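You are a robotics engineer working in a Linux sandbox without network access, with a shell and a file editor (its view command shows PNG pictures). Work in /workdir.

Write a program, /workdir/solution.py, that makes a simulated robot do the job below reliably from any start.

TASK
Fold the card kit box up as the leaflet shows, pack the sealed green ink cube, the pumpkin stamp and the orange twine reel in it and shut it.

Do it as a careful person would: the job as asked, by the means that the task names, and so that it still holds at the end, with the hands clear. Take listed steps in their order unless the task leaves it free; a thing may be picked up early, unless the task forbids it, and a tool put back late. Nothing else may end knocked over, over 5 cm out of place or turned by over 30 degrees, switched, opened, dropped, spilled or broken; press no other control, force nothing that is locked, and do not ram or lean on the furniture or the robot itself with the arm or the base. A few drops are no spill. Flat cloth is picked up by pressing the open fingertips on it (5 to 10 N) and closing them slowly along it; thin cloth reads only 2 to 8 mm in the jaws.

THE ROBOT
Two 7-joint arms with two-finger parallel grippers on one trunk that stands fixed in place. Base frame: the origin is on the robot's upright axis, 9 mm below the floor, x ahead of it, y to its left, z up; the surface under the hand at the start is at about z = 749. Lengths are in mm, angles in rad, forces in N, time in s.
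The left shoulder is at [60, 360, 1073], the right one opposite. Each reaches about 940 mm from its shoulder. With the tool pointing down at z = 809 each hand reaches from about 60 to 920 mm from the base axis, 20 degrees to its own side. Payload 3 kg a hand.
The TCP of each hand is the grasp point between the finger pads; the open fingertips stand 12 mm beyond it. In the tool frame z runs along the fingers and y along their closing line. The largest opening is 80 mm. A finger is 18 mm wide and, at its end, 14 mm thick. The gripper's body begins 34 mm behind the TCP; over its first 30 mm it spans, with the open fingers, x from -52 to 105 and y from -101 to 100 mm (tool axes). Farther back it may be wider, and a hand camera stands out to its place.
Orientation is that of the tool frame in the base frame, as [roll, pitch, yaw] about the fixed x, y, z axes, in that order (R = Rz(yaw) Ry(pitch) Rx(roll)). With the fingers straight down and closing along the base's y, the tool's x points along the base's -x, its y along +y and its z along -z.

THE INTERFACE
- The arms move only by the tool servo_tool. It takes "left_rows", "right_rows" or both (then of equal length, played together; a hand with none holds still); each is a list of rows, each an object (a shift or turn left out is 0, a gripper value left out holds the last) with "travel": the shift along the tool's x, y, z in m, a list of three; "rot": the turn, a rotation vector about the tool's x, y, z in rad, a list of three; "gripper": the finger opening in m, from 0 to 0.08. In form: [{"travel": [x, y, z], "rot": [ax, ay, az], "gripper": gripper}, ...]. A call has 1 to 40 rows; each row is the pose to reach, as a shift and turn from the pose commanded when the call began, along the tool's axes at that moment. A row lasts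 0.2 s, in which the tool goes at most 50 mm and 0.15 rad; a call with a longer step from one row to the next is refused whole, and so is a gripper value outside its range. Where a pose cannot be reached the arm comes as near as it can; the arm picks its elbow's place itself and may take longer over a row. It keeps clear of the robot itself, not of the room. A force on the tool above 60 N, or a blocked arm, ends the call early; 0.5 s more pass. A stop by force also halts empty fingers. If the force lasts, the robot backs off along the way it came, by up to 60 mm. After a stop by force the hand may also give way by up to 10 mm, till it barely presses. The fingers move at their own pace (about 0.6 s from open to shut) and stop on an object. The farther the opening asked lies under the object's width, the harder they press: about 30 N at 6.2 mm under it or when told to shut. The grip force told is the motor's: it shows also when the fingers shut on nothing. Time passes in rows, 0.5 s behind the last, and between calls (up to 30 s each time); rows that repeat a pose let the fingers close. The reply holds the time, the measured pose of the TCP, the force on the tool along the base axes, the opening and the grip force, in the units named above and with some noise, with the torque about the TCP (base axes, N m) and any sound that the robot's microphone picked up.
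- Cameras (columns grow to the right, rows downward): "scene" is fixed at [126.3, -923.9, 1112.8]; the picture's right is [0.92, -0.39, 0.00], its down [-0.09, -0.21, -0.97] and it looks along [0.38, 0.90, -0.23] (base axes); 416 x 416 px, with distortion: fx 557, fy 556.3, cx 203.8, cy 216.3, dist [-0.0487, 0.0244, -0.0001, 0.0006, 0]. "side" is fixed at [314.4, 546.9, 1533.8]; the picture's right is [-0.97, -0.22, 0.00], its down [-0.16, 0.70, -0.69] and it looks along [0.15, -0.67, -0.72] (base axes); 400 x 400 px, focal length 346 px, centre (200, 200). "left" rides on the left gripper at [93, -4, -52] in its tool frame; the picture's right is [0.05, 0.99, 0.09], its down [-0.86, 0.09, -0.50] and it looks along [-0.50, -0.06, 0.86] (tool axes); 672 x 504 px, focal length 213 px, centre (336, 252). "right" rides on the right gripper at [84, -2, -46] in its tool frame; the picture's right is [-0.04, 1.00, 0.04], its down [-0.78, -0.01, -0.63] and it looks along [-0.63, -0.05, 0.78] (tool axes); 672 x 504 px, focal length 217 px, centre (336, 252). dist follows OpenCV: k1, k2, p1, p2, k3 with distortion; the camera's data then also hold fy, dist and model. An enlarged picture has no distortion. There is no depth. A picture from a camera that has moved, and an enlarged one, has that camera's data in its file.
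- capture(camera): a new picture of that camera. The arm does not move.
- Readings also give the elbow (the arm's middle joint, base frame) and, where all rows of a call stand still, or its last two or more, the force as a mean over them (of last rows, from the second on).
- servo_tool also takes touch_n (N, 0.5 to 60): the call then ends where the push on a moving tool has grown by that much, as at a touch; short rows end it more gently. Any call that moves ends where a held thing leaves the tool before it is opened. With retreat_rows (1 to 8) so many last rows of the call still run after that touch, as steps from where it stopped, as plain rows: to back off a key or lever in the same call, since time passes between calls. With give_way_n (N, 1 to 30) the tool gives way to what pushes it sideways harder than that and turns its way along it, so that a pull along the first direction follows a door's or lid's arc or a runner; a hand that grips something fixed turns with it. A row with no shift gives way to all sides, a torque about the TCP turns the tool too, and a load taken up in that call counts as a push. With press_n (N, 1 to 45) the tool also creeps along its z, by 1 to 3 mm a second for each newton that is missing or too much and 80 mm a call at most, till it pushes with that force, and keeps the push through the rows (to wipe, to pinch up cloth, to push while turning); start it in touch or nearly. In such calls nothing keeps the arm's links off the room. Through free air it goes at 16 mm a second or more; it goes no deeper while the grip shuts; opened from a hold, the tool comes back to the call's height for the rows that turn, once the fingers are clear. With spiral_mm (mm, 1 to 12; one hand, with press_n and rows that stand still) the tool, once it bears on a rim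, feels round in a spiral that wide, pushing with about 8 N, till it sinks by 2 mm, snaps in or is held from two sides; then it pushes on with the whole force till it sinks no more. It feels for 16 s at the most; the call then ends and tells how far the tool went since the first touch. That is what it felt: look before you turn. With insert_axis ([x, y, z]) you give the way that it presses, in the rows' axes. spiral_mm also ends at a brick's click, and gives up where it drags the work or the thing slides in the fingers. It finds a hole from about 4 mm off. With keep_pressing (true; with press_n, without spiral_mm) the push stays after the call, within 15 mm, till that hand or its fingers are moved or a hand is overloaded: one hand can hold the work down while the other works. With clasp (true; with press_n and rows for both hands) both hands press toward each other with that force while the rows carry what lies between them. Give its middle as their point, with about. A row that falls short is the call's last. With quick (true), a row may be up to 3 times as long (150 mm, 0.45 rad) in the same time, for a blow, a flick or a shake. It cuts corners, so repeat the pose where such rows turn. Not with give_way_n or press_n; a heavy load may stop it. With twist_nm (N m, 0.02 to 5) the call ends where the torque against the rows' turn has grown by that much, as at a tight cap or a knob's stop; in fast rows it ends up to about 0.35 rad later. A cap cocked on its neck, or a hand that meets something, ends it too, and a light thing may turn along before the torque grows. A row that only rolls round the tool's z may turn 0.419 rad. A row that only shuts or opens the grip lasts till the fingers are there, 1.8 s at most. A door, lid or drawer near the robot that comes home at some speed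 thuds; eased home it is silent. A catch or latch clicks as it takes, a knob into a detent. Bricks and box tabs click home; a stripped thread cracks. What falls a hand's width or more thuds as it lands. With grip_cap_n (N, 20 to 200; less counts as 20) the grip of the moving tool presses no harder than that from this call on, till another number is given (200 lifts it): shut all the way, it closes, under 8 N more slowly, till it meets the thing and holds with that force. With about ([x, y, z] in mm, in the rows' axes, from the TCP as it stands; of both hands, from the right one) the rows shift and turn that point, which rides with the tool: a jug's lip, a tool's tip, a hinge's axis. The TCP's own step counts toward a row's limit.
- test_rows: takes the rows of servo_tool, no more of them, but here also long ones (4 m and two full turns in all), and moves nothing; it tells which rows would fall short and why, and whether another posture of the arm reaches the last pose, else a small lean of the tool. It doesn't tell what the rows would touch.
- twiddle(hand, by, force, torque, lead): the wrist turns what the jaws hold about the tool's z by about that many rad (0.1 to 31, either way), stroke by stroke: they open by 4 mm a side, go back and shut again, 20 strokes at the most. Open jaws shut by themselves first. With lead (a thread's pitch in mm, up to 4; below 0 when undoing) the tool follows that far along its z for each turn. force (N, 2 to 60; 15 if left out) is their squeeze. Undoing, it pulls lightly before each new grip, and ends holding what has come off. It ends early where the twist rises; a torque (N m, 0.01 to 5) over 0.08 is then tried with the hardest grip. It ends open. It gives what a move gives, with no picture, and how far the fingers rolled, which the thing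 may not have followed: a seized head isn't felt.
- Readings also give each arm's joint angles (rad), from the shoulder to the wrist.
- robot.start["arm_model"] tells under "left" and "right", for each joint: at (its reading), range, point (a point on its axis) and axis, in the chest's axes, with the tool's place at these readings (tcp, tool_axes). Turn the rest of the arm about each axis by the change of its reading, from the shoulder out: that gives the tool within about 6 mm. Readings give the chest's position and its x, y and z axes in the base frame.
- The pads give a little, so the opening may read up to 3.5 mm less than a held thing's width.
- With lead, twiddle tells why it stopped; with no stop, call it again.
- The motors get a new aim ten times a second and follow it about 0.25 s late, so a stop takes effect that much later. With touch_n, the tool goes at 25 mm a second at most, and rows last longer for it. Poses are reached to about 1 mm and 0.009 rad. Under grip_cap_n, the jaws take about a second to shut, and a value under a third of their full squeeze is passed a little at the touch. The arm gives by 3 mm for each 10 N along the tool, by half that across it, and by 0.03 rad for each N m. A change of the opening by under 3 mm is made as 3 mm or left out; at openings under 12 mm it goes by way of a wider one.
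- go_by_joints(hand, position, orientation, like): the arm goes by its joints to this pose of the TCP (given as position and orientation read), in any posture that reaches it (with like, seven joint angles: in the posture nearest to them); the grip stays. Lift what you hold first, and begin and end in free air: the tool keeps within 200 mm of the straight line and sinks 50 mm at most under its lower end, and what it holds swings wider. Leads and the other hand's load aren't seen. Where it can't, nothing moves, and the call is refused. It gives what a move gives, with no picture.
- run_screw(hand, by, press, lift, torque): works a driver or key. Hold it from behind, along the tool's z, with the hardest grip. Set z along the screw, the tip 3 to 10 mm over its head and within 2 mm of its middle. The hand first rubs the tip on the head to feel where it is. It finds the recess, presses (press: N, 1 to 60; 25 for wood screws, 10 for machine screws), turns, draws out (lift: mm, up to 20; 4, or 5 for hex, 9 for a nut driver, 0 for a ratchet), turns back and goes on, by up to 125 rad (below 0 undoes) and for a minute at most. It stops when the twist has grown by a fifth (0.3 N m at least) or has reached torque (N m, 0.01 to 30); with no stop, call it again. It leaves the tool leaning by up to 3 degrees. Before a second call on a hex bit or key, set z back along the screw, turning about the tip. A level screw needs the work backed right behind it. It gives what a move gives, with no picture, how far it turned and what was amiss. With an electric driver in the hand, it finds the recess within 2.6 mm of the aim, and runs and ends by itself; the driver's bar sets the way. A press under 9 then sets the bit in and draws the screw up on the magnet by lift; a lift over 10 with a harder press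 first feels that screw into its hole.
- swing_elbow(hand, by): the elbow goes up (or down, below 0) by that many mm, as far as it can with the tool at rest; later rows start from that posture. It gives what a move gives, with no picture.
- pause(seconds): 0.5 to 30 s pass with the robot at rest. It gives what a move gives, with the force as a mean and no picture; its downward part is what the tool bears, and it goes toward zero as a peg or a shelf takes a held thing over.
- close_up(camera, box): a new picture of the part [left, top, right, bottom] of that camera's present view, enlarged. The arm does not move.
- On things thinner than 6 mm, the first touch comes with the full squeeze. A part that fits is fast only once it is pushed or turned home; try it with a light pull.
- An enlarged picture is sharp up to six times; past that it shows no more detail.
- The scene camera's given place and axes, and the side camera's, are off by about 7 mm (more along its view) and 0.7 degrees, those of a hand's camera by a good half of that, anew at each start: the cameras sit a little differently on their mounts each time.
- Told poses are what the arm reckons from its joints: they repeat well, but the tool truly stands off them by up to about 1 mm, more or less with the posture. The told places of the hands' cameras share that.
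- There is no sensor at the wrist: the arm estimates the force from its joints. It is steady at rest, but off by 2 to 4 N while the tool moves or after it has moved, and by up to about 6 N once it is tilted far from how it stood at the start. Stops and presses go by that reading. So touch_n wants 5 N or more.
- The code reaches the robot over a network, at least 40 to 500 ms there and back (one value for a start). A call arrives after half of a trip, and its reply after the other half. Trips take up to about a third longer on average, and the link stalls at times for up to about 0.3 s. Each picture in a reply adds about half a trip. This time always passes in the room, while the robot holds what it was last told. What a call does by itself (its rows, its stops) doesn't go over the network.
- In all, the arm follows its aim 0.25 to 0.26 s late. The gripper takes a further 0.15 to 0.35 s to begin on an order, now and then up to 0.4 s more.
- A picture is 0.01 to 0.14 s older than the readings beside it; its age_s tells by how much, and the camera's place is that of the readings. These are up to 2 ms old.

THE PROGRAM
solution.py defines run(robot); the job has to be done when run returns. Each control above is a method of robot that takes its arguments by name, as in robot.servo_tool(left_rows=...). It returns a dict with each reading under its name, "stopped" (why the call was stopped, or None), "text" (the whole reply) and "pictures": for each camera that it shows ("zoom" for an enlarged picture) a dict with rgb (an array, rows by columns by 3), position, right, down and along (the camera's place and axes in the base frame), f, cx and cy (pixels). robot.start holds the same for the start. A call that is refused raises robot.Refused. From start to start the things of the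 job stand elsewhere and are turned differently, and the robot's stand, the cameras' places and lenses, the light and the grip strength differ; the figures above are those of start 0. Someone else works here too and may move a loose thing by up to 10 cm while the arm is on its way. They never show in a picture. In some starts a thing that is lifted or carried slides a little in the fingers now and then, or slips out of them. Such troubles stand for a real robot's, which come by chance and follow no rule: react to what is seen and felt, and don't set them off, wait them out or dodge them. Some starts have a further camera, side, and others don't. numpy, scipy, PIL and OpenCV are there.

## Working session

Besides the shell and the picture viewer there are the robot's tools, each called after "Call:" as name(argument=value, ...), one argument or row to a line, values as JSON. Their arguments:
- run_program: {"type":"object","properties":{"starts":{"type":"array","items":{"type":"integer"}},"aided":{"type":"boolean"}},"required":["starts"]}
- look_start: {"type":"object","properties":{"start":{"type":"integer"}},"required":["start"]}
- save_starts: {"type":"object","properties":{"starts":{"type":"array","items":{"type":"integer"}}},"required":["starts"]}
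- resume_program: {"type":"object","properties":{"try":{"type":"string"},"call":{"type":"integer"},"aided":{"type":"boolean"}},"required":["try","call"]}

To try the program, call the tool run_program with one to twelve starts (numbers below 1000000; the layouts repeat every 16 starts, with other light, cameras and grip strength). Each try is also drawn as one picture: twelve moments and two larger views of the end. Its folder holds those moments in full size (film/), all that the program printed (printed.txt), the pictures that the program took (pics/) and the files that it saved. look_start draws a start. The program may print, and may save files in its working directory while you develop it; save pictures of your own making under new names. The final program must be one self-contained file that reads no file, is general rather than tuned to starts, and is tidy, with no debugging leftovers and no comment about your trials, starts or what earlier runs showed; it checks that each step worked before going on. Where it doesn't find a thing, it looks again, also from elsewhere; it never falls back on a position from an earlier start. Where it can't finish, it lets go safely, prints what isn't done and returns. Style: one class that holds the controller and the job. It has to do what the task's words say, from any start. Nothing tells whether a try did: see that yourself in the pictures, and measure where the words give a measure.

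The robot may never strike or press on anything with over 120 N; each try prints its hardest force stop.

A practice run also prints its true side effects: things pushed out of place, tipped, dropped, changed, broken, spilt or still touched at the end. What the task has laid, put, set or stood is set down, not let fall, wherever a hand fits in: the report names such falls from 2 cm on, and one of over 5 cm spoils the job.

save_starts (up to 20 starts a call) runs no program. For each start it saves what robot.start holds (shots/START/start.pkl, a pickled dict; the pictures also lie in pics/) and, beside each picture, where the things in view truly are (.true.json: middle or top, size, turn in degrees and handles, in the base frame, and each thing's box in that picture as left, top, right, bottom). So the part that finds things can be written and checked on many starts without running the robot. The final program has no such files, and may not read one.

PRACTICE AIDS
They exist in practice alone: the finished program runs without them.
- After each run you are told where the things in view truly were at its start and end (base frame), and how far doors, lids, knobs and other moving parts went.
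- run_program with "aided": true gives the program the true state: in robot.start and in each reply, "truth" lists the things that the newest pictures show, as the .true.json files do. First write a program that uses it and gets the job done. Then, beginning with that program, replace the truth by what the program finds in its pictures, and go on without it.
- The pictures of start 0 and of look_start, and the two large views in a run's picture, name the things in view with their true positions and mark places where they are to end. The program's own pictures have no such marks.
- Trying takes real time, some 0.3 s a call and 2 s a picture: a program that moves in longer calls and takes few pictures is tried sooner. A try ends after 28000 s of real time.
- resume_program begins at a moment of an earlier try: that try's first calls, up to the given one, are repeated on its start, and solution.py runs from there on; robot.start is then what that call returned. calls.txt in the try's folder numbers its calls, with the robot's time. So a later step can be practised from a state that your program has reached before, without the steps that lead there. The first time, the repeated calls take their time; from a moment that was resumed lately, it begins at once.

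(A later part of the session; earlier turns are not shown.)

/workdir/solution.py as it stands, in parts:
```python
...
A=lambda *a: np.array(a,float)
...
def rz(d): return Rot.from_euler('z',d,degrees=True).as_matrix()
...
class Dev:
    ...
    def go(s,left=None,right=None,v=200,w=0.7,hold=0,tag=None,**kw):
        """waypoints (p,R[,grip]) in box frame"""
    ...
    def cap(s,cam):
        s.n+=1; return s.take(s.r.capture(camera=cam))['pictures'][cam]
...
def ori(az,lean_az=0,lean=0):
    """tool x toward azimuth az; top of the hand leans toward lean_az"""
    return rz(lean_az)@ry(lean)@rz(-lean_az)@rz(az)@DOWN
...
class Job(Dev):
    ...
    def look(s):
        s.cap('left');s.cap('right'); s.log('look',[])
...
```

```bash
cd /workdir && cat dev/job.py
```

```text
class Job(Dev):
    END={'left':1,'right':-1}
    def upright(s,h,lean=12): e=s.END[h]; return ori(90*e,90*e,lean)
    def F(s,h): return s.B.T@np.array(s.st[h+'_wrist_force'])
    def mv(s,h,ws,**k): return s.go(**{h:ws},**k)
    def shift(s,h,d,g=None):
        p,R=s.loc(h); return (p+np.array(d,float),R)+(() if g is None else (g,))
    def posture(s,h):
        if not -1.5<s.st[h+'_joint angles'][4]<-.6: s.place(h,s.loc(h),tag='posture')
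    def hold(s,h,v=40,N=28):
        R=s.upright(h); e=s.END[h]
        s.mv(h,[at((0,e*(v+15),75),R,g=70),at((0,e*v,12),R)],v=200); f0=s.F(h)[2]
        s.mv(h,[at((0,e*v,-4),R)],v=40)
        f=s.F(h)[2]-f0
        if abs(f-N)>4: s.mv(h,s.shift(h,(0,0,np.clip((f-N)*.35,-4,4))),v=40)
        s.log('hold',[h])
    def unhold(s,h):
        e=s.END[h]; s.mv(h,[s.shift(h,(0,0,20)),at((0,e*55,75),s.upright(h)),at((0,e*90,90),s.upright(h))],v=200)
    def side(s,h,k):
        e=s.END[h]; v=45
        if k<0: P=lambda u,z,g=0: at((k*(u+14),v*e,z),ori(90*e),g=0)
        else: P=lambda u,z,g=70: at((u,v*e,z-.3),ori(90*e,0,4.5),(0,g/2*e,12),g)
        arc=lambda r,dz,aa:[P(76.5+r*cs(a),dz+r*sn(a)) for a in aa]
        s.mv(h,[P(124,60),P(124,8)],v=240)
        s.mv(h,[P(123,-.5),P(111.5,-.5)],v=30,tag='pre')
        s.mv(h,arc(35,0,(10,20,32)),v=16,hold=1,tag='p1')
        s.mv(h,[P(122,14),P(123,.5)],v=100,tag='rest')
        s.mv(h,[P(114,.5)]+arc(37,-3,(20,32,45,60))+[P(80,29,50),P(63,27,50)],v=40,hold=8,tag='p2')
        s.mv(h,[P(100,32,50),P(102,70,50)],v=200,tag='rel')
    def ear(s,h,k):
        e=s.END[h]; R=s.upright(h,10)
        P=lambda u,v,z,t=0: at((k*u,e*v,z),ry(-t)@R,g=0)
        t=12*(k>0)
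        s.mv(h,[P(122,92,75,t)],v=240); s.posture(h)
        s.mv(h,[P(122,92,22,t)],v=240)
        s.mv(h,[P(95,100,22,t/2),P(70,97,25),P(52,80,30),P(49,63.5,30)],v=80,hold=8,tag='ear')
        s.mv(h,[P(40,100,35),P(40,105,75)],v=200,tag='rel')
    def drag(s,du,dv):
        R=ori(180)
        s.place('right',at((-140,50,60),R))
        s.go(right=at((-140,50,8),R,g=80),v=200)
        s.go(right=at((-140,50,1),R),v=30)
        s.go(right=at((-127+du,50,1),R),v=60,tag='pushed')
        s.go(right=[at((-135+du,50,1),R),at((-135+du,50,100),R)],v=200)
    def sides(s):
        s.hold('left'); s.side('right',-1)
        s.unhold('left'); s.hold('right'); s.side('left',1)
    def ears(s):
        s.ear('left',1); s.ear('left',-1); s.posture('left')
        s.unhold('right'); s.hold('left')
        s.ear('right',1); s.ear('right',-1)
    def look(s):
        s.cap('left');s.cap('right'); s.log('look',[])
    def free(s,up=None):
        s.look(); s.frame(735.3)
        for h in('left','right'):
            if s.loc(h)[0][2]<40 and up is None: s.mv(h,s.shift(h,(0,0,45)))
            s.sync(h); s.place(h,s.loc(h))
        s.frame(735.3)
    def hold2(s,h,u,v,g,lean,N=28):
        R=s.upright(h,lean); e=s.END[h]; P=lambda z,dv=0: at((u,e*(v+dv),z),R,(8.75,0,12),g)
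        s.mv(h,[P(70,10),P(12)],v=200); f0=s.F(h)[2]
        s.mv(h,[P(-7)],v=40)
        f=s.F(h)[2]-f0
        if abs(f-N)>4: s.mv(h,s.shift(h,(0,0,np.clip((f-N)*.35,-4,4))),v=40)
        s.log('hold',[h])
    def hold_far(s,v=26,lean=20):
        h='left'; R=ry(-6)@s.upright(h,lean)
        def P(u,z):
            p=at((0,v,z),R,(8.75,-54,12))[0]; p[0]=u-(R@A(0,40,-5))[0]; return p,R,80
        s.mv(h,[P(108,65),P(108,14)],v=200)
        s.mv(h,[P(77,12)],v=80,tag='side')
        s.mv(h,[P(76.5,-8)],v=40,tag='hold side')
    def crease_front(s,u=-25):
        h='right'
        P=lambda d,z,lean=5,g=60: at((u,d-66.5,z),ori(180,270,lean),(0,-g/2,12),g)
        s.place(h,P(-96,90))
        s.mv(h,[P(-96,8)],v=200)
        s.mv(h,[P(-96,-1)],v=30); p,R=s.loc(h,1); z=(p+R@A(0,-30,12))[2]+.5; print(z)
        s.mv(h,[P(-96,z),P(-90,z),P(-84.5,z+.3)],v=30,tag='pre')
        s.mv(h,[P(-84.5,8)],v=16,hold=1,tag='p1')
        s.mv(h,[P(-93,6),P(-93,z),P(-85,z)],v=30,tag='pre2')
        s.mv(h,[P(-83,13),P(-77,25),P(-69,30,10)],v=30,tag='p2')
        s.mv(h,[P(-60,31,16),P(-54,30,20)],v=40,tag='p3')
        if s.T['card kit box wall top']['now']<25: raise Abort()
        s.mv(h,[P(-54,30,20,g) for g in(50,40,30,20,10)],v=40,tag='narrow')
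        K=lambda a,l,g=0: at((u,-66.5-41*cs(a),1.5+41*sn(a)),ori(180,270,l),(0,0,12+30),g)
        s.mv(h,[K(2,20)],hold=3,grip_cap_n=20,tag='pinch')
        s.mv(h,[K(15,20),K(30,20)],v=40,tag='k30')
        s.mv(h,[K(45,20),K(60,17)],v=40,tag='k60')
        s.mv(h,[K(75,12),K(90,5)],v=40,tag='k90')
        s.mv(h,[K(100,3)],v=40,hold=5,tag='k100')
        s.mv(h,[K(85,10,40)]*3,v=60); s.mv(h,s.shift(h,(0,-30,35)),tag='rel')
    def roll(s,first=True):
        h='right'
        def P(u,d,z,az=0,tilt=24,lean=16):
            R=rz(az)@ry(-tilt)@s.upright(h,lean)
            p=at((0,d-66.5,z),R,(0,-40,12))[0]; p[0]=u-(R@A(0,40,12))[0]; return p,R,80
        if first:
          s.mv(h,[P(-114,-75,100),P(-114,-70,60)],v=150,tag='span')
          s.mv(h,[P(-114,-34,58,-10),P(-114,-13,58,-17)],v=60,tag='up')
          s.mv(h,[P(-79,-11,58,-17),P(-78.5,0,60,-12)],v=50,tag='side in')
        for w in((-78.5,14,61,-4,24,14),(-78,30,55,0,20,10),(-78,40,46,0,14,7),(-78,42,36,0,8,4)): s.mv(h,[P(*w)],v=40,tag='roll')
    def lock(s):
        h='right'; u=2
        s.mv('left',[s.shift('left',(0,0,18)),s.shift('left',(10,10,60)),s.shift('left',(0,130,100))],v=150,tag='away')
        Q=lambda d,z,az,tilt,g=80: at((u,d-66.5,z),rz(az)@ry(-tilt)@ori(270),(0,-g/2,12),g)
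        s.mv(h,[Q(42,36,0,-10)],tag='over')
        s.mv(h,[Q(38,35,45,-11),Q(32,33,90,-9)],tag='swung')
        s.mv(h,[Q(30,25,90,0),Q(26,21,90,0,60),Q(22,20,90,0,40)],v=60,tag='down'); s.look()
        s.mv(h,[Q(3.5+g/2,17,90,0,g) for g in(30,22)],v=30,hold=2,tag='close')
        s.mv(h,[Q(3.5+g/2,17,90,0,g) for g in(14,)],v=30,hold=2,tag='close')
        s.mv(h,[Q(3.5+g/2,17,90,0,g) for g in(7,)],v=30,hold=2,tag='close')
    def pull(s,dv):
        h='right'; R=ori(270)
        s.mv(h,[s.shift(h,(0,0,30)),at((0,-38,62),R,g=80),at((0,-38,15),R)]); s.mv(h,[at((0,-48-dv,15),R)],v=80,tag='pulled')
        s.mv(h,[at((0,-38-dv,15),R),at((0,-38-dv,70),R)]); s.look(); s.frame(735.3)
    def press(s,h,w,N=38):
        """w: pose at which the fingertips just touch"""
        p,R=w[:2]; s.mv(h,[(p+A(0,0,8),)+w[1:]]); f0=s.F(h)
        d=s.B.T@(A(60,360*s.END[h],0)-s.O)-p; d[2]=0; d/=np.linalg.norm(d)
        s.mv(h,[(p,R),(p+N*(.1*d-A(0,0,.4)),R)],v=40); s.log('press',[h])
        f=s.F(h)-f0-A(0,0,N)
        if np.linalg.norm(f)>4: s.mv(h,s.shift(h,f*A(.2,.2,.45)-.1*d*f[2]),v=40,tag='press')
    def pry(s,h,P,L,N=16):
        """P(w,z): pose with the pad's corner w from the hinge"""
        out=P(L+1,0)[0]-P(L,0)[0]
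        s.mv(h,[P(L+7,60),P(L+7,8)],v=240); s.mv(h,[P(L+7,-1.5)],v=30)
        z=s.loc(h,1)[0][2]-P(L+7,0)[0][2]+.2
        s.mv(h,[P(L+7,z),P(L+4,z)],v=30,tag='hover %.1f'%z); f0=s.F(h); w=L-5
        for _ in range(3):
            s.mv(h,[P(w,z)],v=30,tag='pre'); f=(s.F(h)-f0)@out
            if f>N-2: break
            w-=min(5,(N-f)*.5)
        r=L-7; c=w-r
        arc=lambda r,dz,aa:[P(c+r*cs(a),dz+r*sn(a)) for a in aa]
        s.mv(h,arc(r,0,(12,24,36,45)),v=20,hold=1,tag='p1')
        s.mv(h,[P(c+L+2,18),P(c+L+4,2.5)],v=100,tag='rest')
        return c
    def wing(s,k,v=204):
        h='left'
        P=lambda w,z,g=74: at((k*(73.5+w),v,z),ry(4.5*k)@ori(90,90,np.clip(max((z-20)*.5,(18-w)*.8),0,15)),(0,g/2*k,12),g)
        c=s.pry(h,P,31.5)
        arc=lambda r,dz,aa:[P(c+r*cs(a),dz+r*sn(a)) for a in aa]
        s.mv(h,arc(28,-3,(15,30,45,60))+[P(c+3,21),P(c-2,21)],v=40,hold=2,tag='p2')
        s.mv(h,[P(28,28),P(28,70)],v=200,tag='rel')
    def wall(s,N=36,dv=0,over=True):
        h='right'; R=s.upright(h,18); P=lambda z: at((0,dv-68,z),R,(-3,0,12),70)
        if over: s.mv(h,[P(75)])
        s.press(h,P(44.5+.32*dv),N)
    def flap(s):
        h='left'
        P=lambda w,z,g=74,l=None: at((0,230.5+w,z),ori(180,90,l if l is not None else 4.5 if w>39 else min(4.5,5.3-.82*z)),(0,g/2,12),g)
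        s.place(h,P(42,90))
        c=s.pry(h,P,34)
        arc=lambda r,dz,aa,g=74,l=None:[P(c+r*cs(a),dz+r*sn(a),g,l) for a in aa]
        s.mv(h,arc(30,-3,(15,30,45,60))+[P(c+2,22)],v=40,tag='p2')
        K=lambda a,g=0: at((0,c+66+164.5*cs(a),1.5+164.5*sn(a)+19),ori(180),g=g)
        s.mv(h,[P(c+2,22,g,l) for g,l in((60,-11),(45,-8),(30,-5),(20,-2),(10,0))],v=60,hold=1,tag='narrow')
        s.mv(h,[K(0)],hold=3,grip_cap_n=20,tag='pinch')
        for aa in((10,20,30),(40,50,60),(70,80,90,97)): s.mv(h,[K(a) for a in aa],v=100,tag='raise')
        s.look()
        s.mv(h,[K(a) for a in range(90,-1,-10)],v=100,tag='lower')
        s.mv(h,[K(0,40)],hold=3,tag='open')
        s.mv(h,[P(28,70,50),P(80,110,50)],v=200,tag='rel')
    def hold_lid(s,u):
        h='right'; R=s.upright(h,18); P=lambda z: at((u,130,z),R,(8.75,0,12),60)
        if s.loc(h)[0][1]<100: s.mv(h,[s.shift(h,(0,0,45)),P(75)])
        else: s.mv(h,[s.shift(h,(0,0,25))])
        s.press(h,P(3),40)
    def flap_over(s):
        h='left'
        P=lambda w,z,l=10: at((0,230.5+w,z),ori(90,90,l),(-8.75,0,12),50)
        arc=lambda r,dz,aa:[P(r*cs(a),dz+r*sn(a)) for a in aa]
        s.mv(h,[P(40,70),P(40,12)],v=240)
        s.mv(h,[P(22,14),P(3,21)]+arc(21,1,(105,125,145,160,175)),v=40,hold=5,tag='over')
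        s.mv(h,[P(-10,22),P(23,35),P(30,70)],v=200,tag='rel')
    def on_lid(s,al,ga,d,l):
        t=al+ga; n=1.5+max(0,17.5*sn(t+l-180))
        return at((0,66+41*cs(al)+d*cs(t)+n*sn(t),1.5+41*sn(al)+d*sn(t)-n*cs(t)),ori(90,90,l),(-8.75,0,12),70)
    def raise_lid(s):
        h='left'; C=s.on_lid
        P=lambda a,r,l: at((0,66+r*cs(a),1.5+r*sn(a)),ori(90,90,l),(-8.75,0,12),70)
        s.mv(h,[at((0,250,70),ori(90,90,15),(-8.75,0,12),70),P(2,180,15)])
        s.mv(h,[P(2,166,15),P(8,162,20),P(20,160,28)],v=60,tag='raise')
        for w in((22,18,105,40),(40,30,80,42),(60,35,55,40),(80,35,40,35),(97,30,35,30)): s.mv(h,[C(*w)],v=100,tag='raise')
        s.mv(h,[C(97,30,35,30)],hold=4)
        s.mv(h,[C(60,25,45,40),C(30,20,70,42)],tag='rel'); s.look()
    def release(s,h,up=8):
        p=s.loc(h,1)[0]; R=s.loc(h)[1]; s.mv(h,[(p,R),(p+A(0,0,up),R)],v=60)
    def back_ear(s,k):
        h='left'; R=s.upright(h,10)
        P=lambda a,z=24: at((k*(75-44*sn(a)),63.5+44*cs(a)+9*sn(a),z),R,g=0)
        s.mv(h,[at((70*k,115,90),R,g=0),at((70*k,115,24),R)])
        s.mv(h,[P(a) for a in(70,90,110,130,145)],v=60,hold=5,tag='ear')
        s.mv(h,[P(110),P(80),at((30*k,95,80),R)],tag='rel')
    def palm(s,u,e,l,back=0):
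        """left palm on the lid's ridge, lid e degrees open; fingertip's corner at u"""
        R=ry(l)@ori(127); p=A(u-(R@A(8.75,-14,12))[0],35,0)
        p[2]=(34+(A(72 if l>0 else 22,0,0)-p)@R[:,2])/R[2,2]; T=rx(17-e)
        return T@p+A(0,66+back-123.5*cs(e),43.8+123.5*sn(e)),T@R,0
    def snap(s,tag=''):
        P=s.cap('scene'); s.zoom('scene',P,s.O+A(0,0,70),150); s.log('snap'+tag,[])
    def shut(s,err=(0,0,0),test=False):
        L=s.palm; E=53
        R=lambda u,e,l: at((-u,66-98*cs(e)-35*sn(e),42.5+98*sn(e)-35*cs(e)),rx(20-e)@ori(180,180,l),(-8.75,-24,12),20)
        P=lambda l,z=44.5: at((0,-68,z),s.upright('right',l),(-2,0,12),70)
        B=lambda v: (A(118,v,90),ori(127),0)
        s.release('right'); s.press('right',P(26),25); s.O=s.O+err
        s.mv('left',[s.shift('left',(0,30,10),0),B(255)])
        s.mv('left',[B(112)],v=100)
        s.mv('left',[L(101,E,0)],v=60,tag='push')
        s.release('right'); s.mv('right',[s.shift('right',(-20,-40,10),20),at((-150,-140,85),ori(215)),R(150,E,0),R(102,E,0)],tag='R round')
        s.go(left=[L(85,E,0)],right=[R(85,E,0)],v=30,tag='clamp')
        u=69
        for _ in range(3):
            s.go(left=[L(u,E,21)],right=[R(u+1,E,8)],v=20,tag='clamp'); f=(s.F('left')-s.F('right'))[0]/2
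            if f>8: break
            u-=2
        s.snap()
        for e in(40,33,26):
            s.go(left=[L(u,e,21)],right=[R(u+1,e,8)],v=25,tag='down')
            if s.F('left')[2]+s.F('right')[2]>16: s.snap(); break
            if test: break
        if test:
            s.go(left=[L(u,E,21),L(86,E,0),L(104,E,0)],right=[R(u+1,E,8),R(86,E,0),R(104,E,0)],v=40)
            s.mv('right',[R(150,E,0),at((-150,-140,85),ori(215))]); s.mv('left',[L(104,E,0,60),(A(118,140,160),ori(127)),(A(118,240,160),ori(127))],v=100); s.cap('scene'); s.frame(735.3); s.mv('right',[at((-20,-120,70),s.upright('right',26)),P(26,60)],tag='again'); return
        s.go(left=[L(97,26,0)],right=[R(100,26,8)],v=30,tag='open')
        s.mv('left',[L(97,23,0)],v=20,tag='lower')
    def tuck(s):
        B=lambda v,z: at((0,v,z),s.upright('left',12),(-8.75,0,12),80)
        F=lambda v,z: at((0,v,z),s.upright('right',12),(-8.75,0,12),70)
        s.go(left=[s.shift('left',(10,0,30)),s.shift('left',(10,130,30)),B(110,80),B(90,15)],right=[s.shift('right',(-10,-30,10)),at((-110,-120,85),ori(225)),F(-95,70),F(-85,28)],tag='round')
        s.go(left=[B(88,15)],right=[F(-50,28)],v=40,tag='align')
        s.go(left=[B(86,15)],right=[F(-46,28)],v=20,tag='align'); s.O=s.O+s.B@A(0,20,0); s.snap()
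        s.mv('right',[F(-72,28),F(-72,53),F(-54,53)],v=60,tag='flap'); s.snap()
        s.mv('right',[F(-54,41)],v=40,tag='funnel')
        s.mv('left',[B(75,20),B(75,70),s.on_lid(90,60,58,25)])
        for g in(70,76,82): s.mv('left',[s.on_lid(90,g,58,25)],v=20,tag='shut')
        s.release('right'); s.mv('right',s.shift('right',(0,-40,10)),tag='R off')
        s.mv('left',[s.on_lid(90,94,58,25)],v=20,tag='shut'); s.snap()
```

```bash
cd /workdir && cat tmp/dry.py tmp/hand.py tmp/mont.py tmp/top.py; ls runs | tail -30; ls runs/063_start1 runs/063_start1/pics | head -60; cat shots/1/pics/*left*.true.json | head -c 3500
```

```text
"""dry run of solution.py against a fake robot that follows commands exactly"""
import sys,pickle,runpy,os,io,contextlib,numpy as np
from scipy.spatial.transform import Rotation as Rot
sys.path.insert(0,'/workdir/tmp'); import hand
class Fake:
    class Refused(Exception): pass
    def __init__(s,res):
        s.start=pickle.load(open('/workdir/shots/1/start.pkl','rb')); s.st=dict(s.start); s.t=0
        if res:
            for h,(p,R) in res['cmd'].items(): s.st[h+'_position']=p; s.st[h+'_orientation']=list(Rot.from_matrix(R).as_euler('xyz'))
        import json,glob
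        s.st['truth']=list(json.load(open('/workdir/runs/036_start1/states.json'))['75']['T'].values()) if not res else []
        s.start=dict(s.st)
    def rep(s): return dict(s.st,text='t: 0',stopped=None)
    def servo_tool(s,**k):
        W=[]
        for h in('left','right'):
            R=Rot.from_euler('xyz',s.st[h+'_orientation']); n=len(k.get('left_rows') or k['right_rows'])
            W.append([(s.st[h+'_position']+R.apply(x['travel'])*1000,(R*Rot.from_rotvec(x['rot'])).as_matrix()) for x in k.get(h+'_rows',[dict(travel=[0,0,0],rot=[0,0,0])]*n)])
        g=[hand.gap(*a,*b) for a,b in zip(*W)]
        if min(g)<8:
            import traceback; print('CLOSE %.0f row %d/%d'%(min(g),np.argmin(g),n),[(f.name,f.lineno) for f in traceback.extract_stack() if 'solution' in f.filename and f.name not in('run','go','mv')],file=sys.stderr)
        for h in('left','right'):
            if h+'_rows' in k:
                r=k[h+'_rows']; R=Rot.from_euler('xyz',s.st[h+'_orientation']); n=len(r)
                s.st[h+'_position']=list(s.st[h+'_position']+R.apply(r[-1]['travel'])*1000); s.st[h+'_orientation']=list((R*Rot.from_rotvec(r[-1]['rot'])).as_euler('xyz'))
                P=np.array([[0,0,0]]+[x['travel'] for x in r]); Q=Rot.from_rotvec([[0,0,0]]+[x['rot'] for x in r])
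                assert np.linalg.norm(np.diff(P,axis=0),axis=1).max()<=.05 and (Q[:-1].inv()*Q[1:]).magnitude().max()<=.15,'step too long'
                assert all(0<=x.get('gripper',0)<=.08 for x in r)
        s.t+=n*.2+.7; return s.rep()
    def go_by_joints(s,hand,position,orientation,like=None):
        s.st[hand+'_position']=position; s.st[hand+'_orientation']=orientation; s.t+=2; return s.rep()
    def pause(s,seconds): return s.rep()
    def capture(s,camera): return s.rep()
    def close_up(s,camera,box): return dict(s.rep(),pictures={'zoom':s.st['pictures'][camera]})
os.chdir('/tmp'); g=runpy.run_path('/workdir/solution.py'); r=Fake(g['RESUME'])
with contextlib.redirect_stdout(io.StringIO()): g['run'](r)
print('dry ok, about %.0f s'%r.t)
import numpy as np
from scipy.spatial import cKDTree
def box(x0,x1,y0,y1,z0,z1,st=5):
    g=[np.linspace(a,b,max(2,int(abs(b-a)/st)+1)) for a,b in((x0,x1),(y0,y1),(z0,z1))]
    P=np.stack(np.meshgrid(*g,indexing='ij'),-1); m=np.ones(P.shape[:3],bool); m[1:-1,1:-1,1:-1]=0; return P[m]
palm=box(-1,1,-100,100,-98,-34); palm[:,0]*=20+11*(-34-palm[:,2])/64
a,z=np.meshgrid(np.radians(np.arange(0,360,8)),np.arange(-267,-99,6.))
blk=box(-52,-31,-17,17,-100,-55); side=box(0,0,-100,100,-100,-55); side[:,0]=-52+21*np.clip((abs(side[:,1])-17)/83,0,1)
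HAND=np.vstack([palm,blk,side,box(72,105,-25,25,-68,-35),np.c_[44*np.cos(a.ravel()),44*np.sin(a.ravel()),z.ravel()],box(-9,9,-55,55,-34,12,9)])
TREE=cKDTree(HAND)
def gap(p,R,q,S):
    return TREE.query((HAND@R.T+p-q)@S,distance_upper_bound=30)[0].min()
import sys,cv2,numpy as np
def mont(fs,cols=2,h=504,flip=False,out='tmp/a.png'):
    ims=[]
    for f in fs:
        a=cv2.imread(f) if isinstance(f,str) else f
        a=cv2.resize(a,(int(a.shape[1]*h/a.shape[0]),h),interpolation=cv2.INTER_AREA if a.shape[0]>h else cv2.INTER_CUBIC)
        if flip:a=a[::-1,::-1].copy()
        if isinstance(f,str): cv2.putText(a,f.split('/')[-1][:-4],(3,14),0,0.5,(0,255,255),1)
        ims.append(a)
    w=max(a.shape[1] for a in ims)
    ims=[np.pad(a,((0,0),(0,w-a.shape[1]),(0,0))) for a in ims]
    while len(ims)%cols: ims.append(ims[0]*0)
    cv2.imwrite(out,np.vstack([np.hstack(ims[i:i+cols]) for i in range(0,len(ims),cols)]))
if __name__=='__main__':
    mont(sys.argv[4:],int(sys.argv[1]),int(sys.argv[2]),int(sys.argv[3]))
import pickle,cv2,numpy as np
ims=[]
S=0.27
ys,xs=np.meshgrid(np.arange(700,-500,-1/S),np.arange(1000,100,-1/S))
Z=[749,735,741,731,730,748,735,732,732,734,746,745,744,736,741,746]
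for s in range(16):
    d=pickle.load(open(f'shots/{s}/start.pkl','rb'))
    X=np.dstack([xs,ys,xs*0+Z[s]]);acc=np.zeros(xs.shape+(3,),'uint8')
    for c in('scene','side','right','left'):
        p=d['pictures'].get(c)
        if p is None: continue
        q=X-p['position'];z=q@p['along'];x=p['cx']+p['f']*(q@p['right'])/z;y=p['cy']+p['f']*(q@p['down'])/z
        h,w=p['rgb'].shape[:2]
        m=(z>0)&(x>0)&(x<w-1)&(y>0)&(y<(h-1 if c[0]=='s' else 335))
        acc[m]=cv2.remap(p['rgb'],x.astype('f'),y.astype('f'),1)[m]
    for x in(200,400,600,800): cv2.line(acc,(0,int((1000-x)*S)),(999,int((1000-x)*S)),(0,255,255) if x==400 else (0,0,255))
    for y in(400,200,0,-200): cv2.line(acc,(int((700-y)*S),0),(int((700-y)*S),999),(0,255,255) if y==0 else (0,0,255))
    cv2.putText(acc,str(s),(3,15),0,.6,(255,255,0),2)
    ims.append(np.pad(acc,((0,3),(0,3),(0,0))))
cv2.imwrite('tmp/a.png',np.vstack([np.hstack(ims[i:i+4]) for i in range(0,16,4)])[:,:,::-1])
037_start1
038_start1
039_start1
040_start1
041_start1
042_start1
043_start1
044_start1
045_start1
046_start1
047_start1
048_start1
049_start1
050_start1
051_start1
052_start1
053_start1
054_start1
055_start1
056_start1
057_start1
058_start1
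059_start1
060_start1
061_start1
062_start1
063_start1
064_start1
065_start1
066_start1
runs/063_start1:
calls.txt
film
film.png
pics
printed.txt
solution.py
states.json

runs/063_start1/pics:
270_right.json
270_right.png
280_scene.json
280_scene.png
281_zoom.json
281_zoom.png
285_scene.json
285_scene.png
286_zoom.json
286_zoom.png
295_scene.json
295_scene.png
296_zoom.json
296_zoom.png
298_scene.json
298_scene.png
299_zoom.json
299_zoom.png
308_scene.json
308_scene.png
309_zoom.json
309_zoom.png
314_scene.json
314_scene.png
315_zoom.json
315_zoom.png
316_left.json
316_left.png
317_right.json
317_right.png
{"time_s": 0.0, "things": [{"name": "card kit box", "centre": [438.0, 200.0, 737.0], "size": [153.0, 133.0, 3.0], "yaw": 0.0, "tilt": 0, "foot_top_z": [735.0, 738.0], "box": [257, 36, 355, 166]}, {"name": "sealed green ink cube", "centre": [403.0, -104.0, 750.0], "size": [34.0, 34.0, 22.0], "yaw": -125.0, "tilt": 0, "foot_top_z": [739.0, 761.0], "box": [62, 62, 109, 109]}, {"name": "card kit box inside", "top": [438.0, 202.0, 738.0], "size": [126.0, 96.0], "yaw": 0.0}, {"name": "pumpkin stamp", "centre": [492.0, -105.0, 751.0], "size": [44.0, 32.0, 24.0], "yaw": 155.0, "tilt": 0, "foot_top_z": [739.0, 763.0], "box": [102, 141, 140, 178]}, {"name": "orange twine reel", "centre": [568.0, -84.0, 752.0], "size": [38.0, 38.0, 25.0], "yaw": -177.0, "tilt": 0, "foot_top_z": [739.0, 764.0], "box": [142, 194, 176, 219]}, {"name": "card kit box right side", "centre": [535.0, 199.0, 737.0], "moves": "turns", "axis": [0.0, -1.0, 0.0], "pivot": [515.0, 200.0, 737.0], "now": 0.0, "shut_open": [90.0, 0.0], "box": [280, 161, 354, 189]}, {"name": "card kit box right back ear", "centre": [535.0, 286.0, 737.0], "handles": [[531.0, 303.0, 737.0]], "moves": "turns", "axis": [1.0, 0.0, 0.0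], "pivot": [536.0, 263.0, 737.0], "now": 0.0, "shut_open": [90.0, 0.0], "box": [353, 161, 381, 184]}, {"name": "card kit box right front ear", "centre": [535.0, 111.0, 737.0], "handles": [[530.0, 91.0, 737.0]], "moves": "turns", "axis": [-1.0, 0.0, 0.0], "pivot": [535.0, 136.0, 737.0], "now": -0.0, "shut_open": [90.0, 0.0], "box": [250, 167, 284, 189]}, {"name": "kit box leaflet", "centre": [839.0, 225.0, 868.0], "size": [420.0, 193.0, 265.0], "yaw": -72.0, "tilt": 0, "foot_top_z": [735.0, 1001.0], "box": [243, 242, 494, 475]}, {"name": "kit goods tray", "centre": [489.0, -88.0, 741.0], "size": [114.0, 238.0, 11.0], "yaw": -98.0, "tilt": 0, "foot_top_z": [735.0, 746.0], "box": [54, 52, 194, 227]}, {"name": "card kit box back wall", "centre": [438.0, 287.0, 737.0], "moves": "turns", "axis": [1.0, 0.0, 0.0], "pivot": [438.0, 266.0, 737.0], "now": -0.0, "shut_open": [90.0, 0.0], "box": [355, 35, 386, 161]}, {"name": "card kit box front wall", "centre": [438.0, 113.0, 737.0], "moves": "turns", "axis": [-1.0, 0.0, 0.0], "pivot": [438.0, 133.0, 737.0], "now": -0.0, "shut_open": [90.0, 0.0], "box": [225, 39, 278, 167]}, {"name": "card kit box right lid wing", "centre": [526.0, 371.0, 737.0], "handles": [[536.0, 380.0, 737.0]], "moves": "turns", "axis": [0.0, -1.0, 0.0], "pivot": [511.0, 369.0, 737.0], "now": 0.0, "shut_open": [90.0, 0.0], "box": [382, 153, 445, 175]}, {"name": "card kit box wall top", "centre": [438.0, 89.0, 737.0], "moves": "turns", "axis": [-1.0, 0.0, 0.0], "pivot": [438.0, 92.0, 737.0], "now": -0.0, "shut_open": [90.0, 0.0], "box": [221, 45, 254, 165]}, {"name": "card kit box inner wall", "centre": [437.0, 65.0, 737.0], "handles": [[437.0, 53.0, 737.0]], "moves": "turns", "axis": [-1.0, 0.0, 0.0], "pivot": [437.0, 85.0, 737.0], "now": 0.0, "shut_open": [90.0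, 0.0], "box": [192, 45, 250, 165]}, {"name": "card kit box lid", "centre": [439.0, 369.0, 737.0], "moves": "turns", "axis": [1.0, 0.0, 0.0], "pivot": [439.0, 307.0, 737.0], "now": -0.0, "shut_open": [90.0, 0.0], "box": [379, 35, 474, 157]}]}
```

```bash
cd /workdir && ls runs | head -30; ls shots/1 shots/1/pics; python3 -c "
import pickle
d=pickle.load(open('shots/1/start.pkl','rb'))
print(d.keys())
for k,p in d['pictures'].items(): print(k,{a:(b if a!='rgb' else b.shape) for a,b in p.items()})
"; nproc; python3 -c "import cv2,scipy,numpy;print(cv2.__version__,scipy.__version__,numpy.__version__)"
```

```text
002_start0
003_start0
004_start0
005_start6
006_start6
007_start6
008_start1
009_start1
010_start1
011_start1
012_start1
013_start1
014_start1
015_start6
016_start1
017_start1
018_start1
019_start1
020_start1
021_start1
022_start1
023_start1
024_start1
025_start1
026_start1
027_start1
028_start1
029_start1
030_start1
031_start1
shots/1:
pics
start.pkl

shots/1/pics:
000_left.json
000_left.png
000_left.true.json
000_right.json
000_right.png
000_right.true.json
000_scene.json
000_scene.png
000_scene.true.json
000_side.json
000_side.png
000_side.true.json
dict_keys(['stopped', 'text', 't', 'left_position', 'left_orientation', 'left_wrist_force', 'left_wrist_torque', 'left_finger_gap', 'left_gripper_force', 'left_joint angles', 'left_elbow', 'right_position', 'right_orientation', 'right_wrist_force', 'right_wrist_torque', 'right_finger_gap', 'right_gripper_force', 'right_joint angles', 'right_elbow', 'chest position', 'chest axes', 'pictures', 'arm_model'])
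scene {'position': array([ 324.1, -720.6, 1158.6]), 'right': array([ 0.9898, -0.1426,  0.    ]), 'down': array([-0.0467, -0.3244, -0.9448]), 'along': array([ 0.1348,  0.9351, -0.3277]), 'f': 373.2, 'cx': 211.3, 'cy': 203.0, 'fy': 372.9, 'dist': array([-0.0255,  0.0014, -0.0002, -0.0016,  0.    ]), 'model': 'radial', 'age_s': 0.098, 'rgb': (416, 416, 3)}
right {'position': array([ 531.8, -263.1, 1063.7]), 'right': array([-0.0332,  0.9971, -0.0688]), 'down': array([0.8713, 0.0625, 0.4868]), 'along': array([ 0.4896, -0.0437, -0.8708]), 'f': 204.3, 'cx': 336.0, 'cy': 252.0, 'age_s': 0.029, 'rgb': (504, 672, 3)}
left {'position': array([ 491.1,  214.7, 1104.7]), 'right': array([0.0584, 0.9971, 0.0497]), 'down': array([ 0.871 , -0.0751,  0.4856]), 'along': array([ 0.4879,  0.0149, -0.8727]), 'f': 194.4, 'cx': 336.0, 'cy': 252.0, 'age_s': 0.037, 'rgb': (504, 672, 3)}
side {'position': array([ 842.1,  675.2, 1450.2]), 'right': array([-0.8569,  0.5154,  0.    ]), 'down': array([ 0.3529,  0.5868, -0.7288]), 'along': array([-0.3756, -0.6245, -0.6847]), 'f': 435.7, 'cx': 200.0, 'cy': 200.0, 'age_s': 0.077, 'rgb': (400, 400, 3)}
2
4.12.0 1.16.1 2.3.5
```

View /workdir/runs/063_start1/film.png

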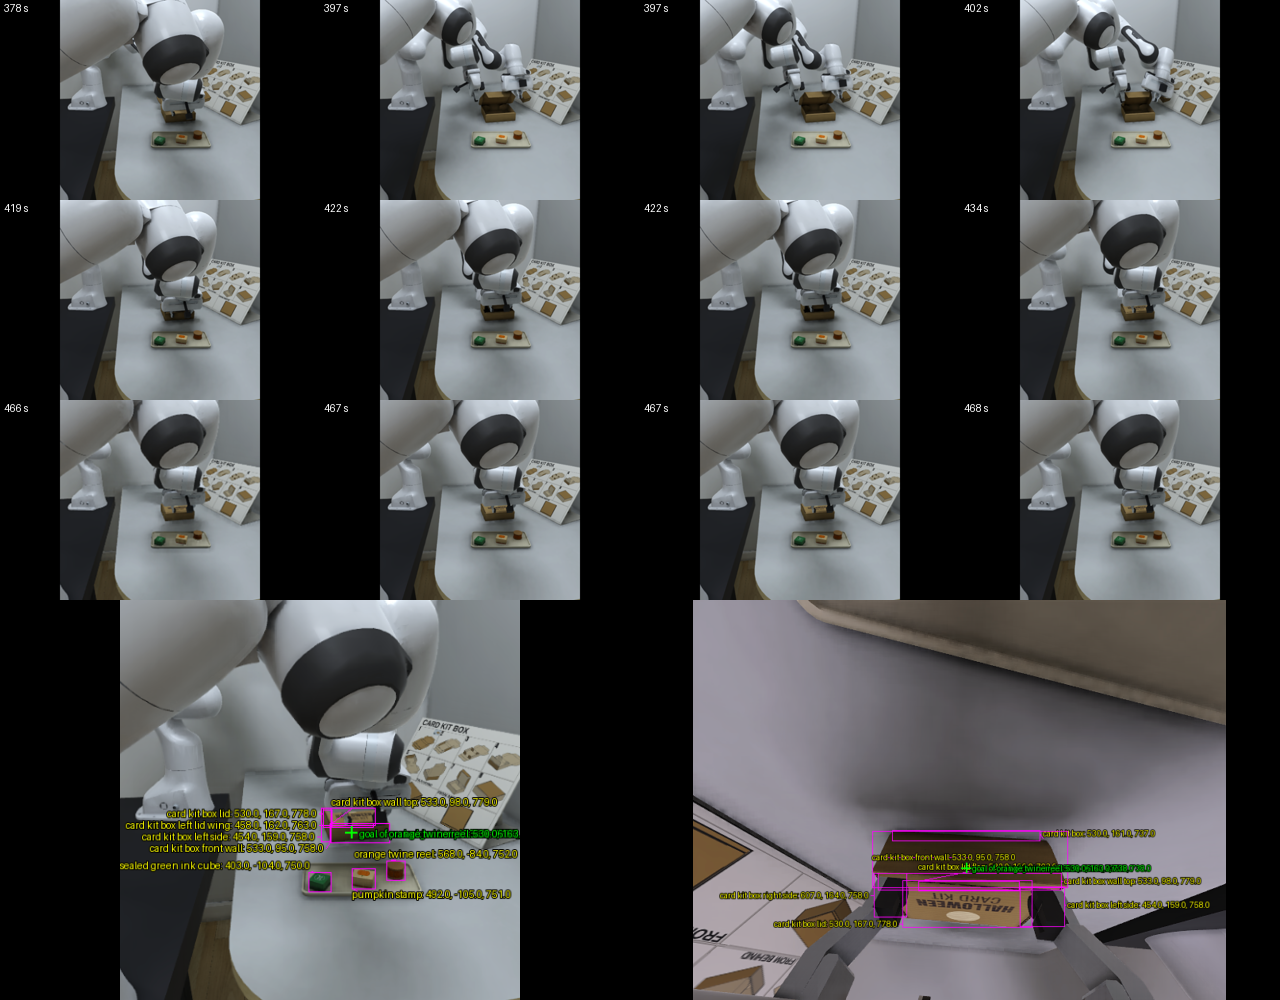

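```bash
cd /workdir && python3 tmp/top.py
```

```text
(no output)
```

View /workdir/tmp/a.png

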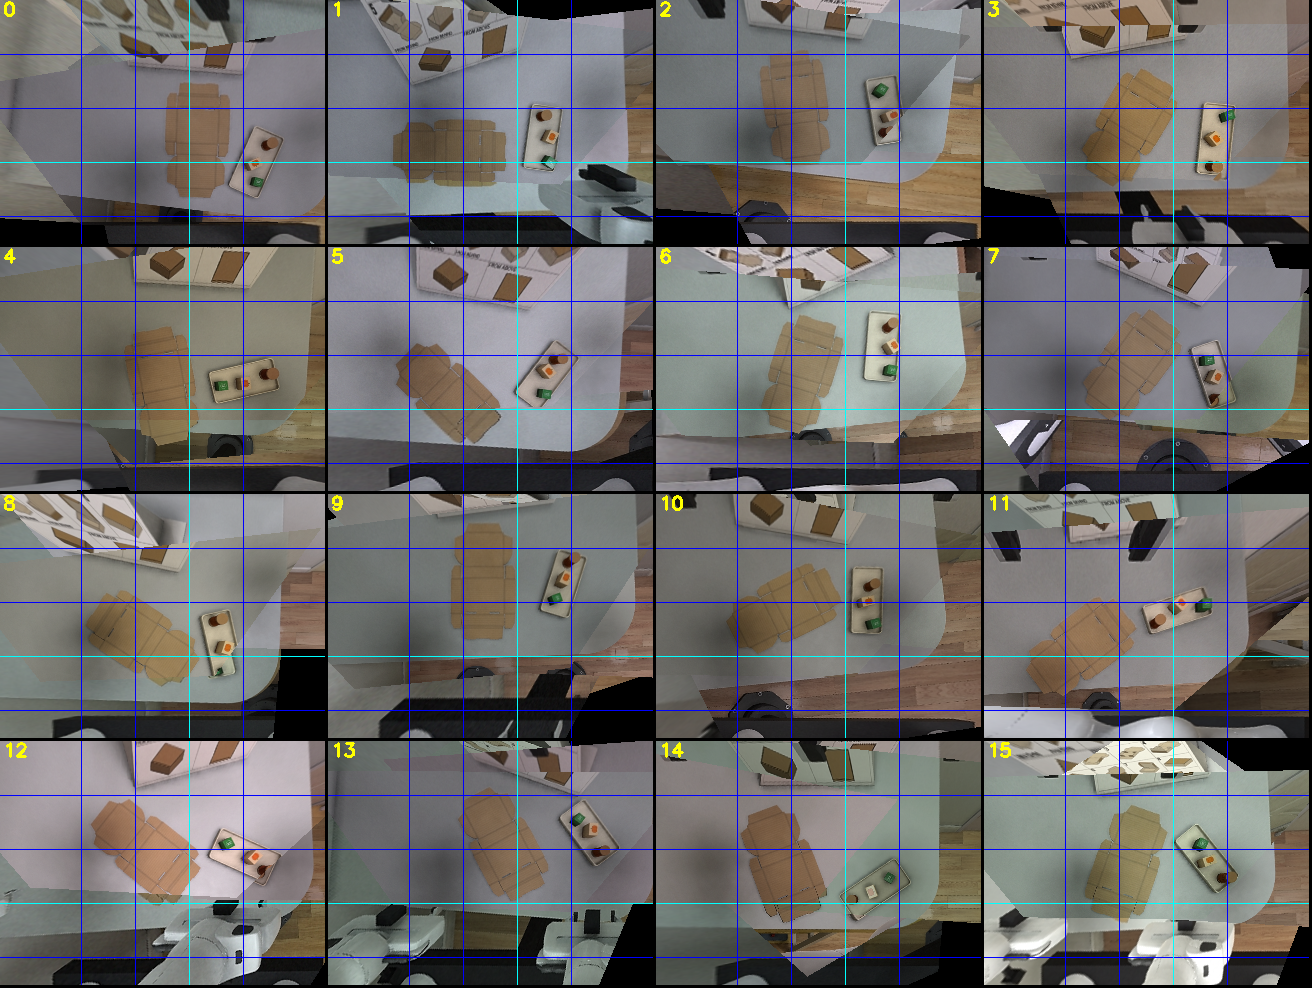

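```bash
cd /workdir && cat > dev/run.py <<'E'
def main(s):
    s.go(left=(A(470,250,1090),ori(180)),right=(A(470,-200,1090),ori(180)),v=240); s.look()
    t=s.T['card kit box']; z=t['foot_top_z'][0]; c=A(*t['centre'][:2],z)+rz(t['yaw'])@A(0,47,0)
    g=A(*s.T['kit goods tray']['centre'][:2],z)
    s.go(right=(A(400,-350,1050),ori(180)),left=(c+A(30,0,200),ori(180)),v=240); s.cap('left')
    s.go(left=(c+A(0,0,150),ori(260)),v=240); s.cap('left')
    s.go(left=[(c+A(0,0,150),ori(180)),(c+A(0,40,110),ori(90))],v=240); s.cap('left')
    s.go(left=(A(450,420,1000),ori(130)),right=(g+A(0,0,160),ori(180)),v=240); s.cap('right')
    s.go(right=(g+A(0,60,130),ori(270)),v=240); s.cap('right')
    s.go(right=(g+A(0,0,70),ori(270)),v=240); s.cap('right')
E
sh dev/mk; grep -l press_n runs/*/solution.py
```

```text
Traceback (most recent call last):
  File "/workdir/tmp/dry.py", line 37, in <module>
    with contextlib.redirect_stdout(io.StringIO()): g['run'](r)
                                                    ~~~~~~~~^^^
  File "/workdir/solution.py", line 127, in run
    try: main(d)
         ~~~~^^^
  File "/workdir/solution.py", line 374, in main
    g=A(*s.T['kit goods tray']['centre'][:2],z)
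         ~~~^^^^^^^^^^^^^^^^^^
KeyError: 'kit goods tray'
runs/019_start1/solution.py
```

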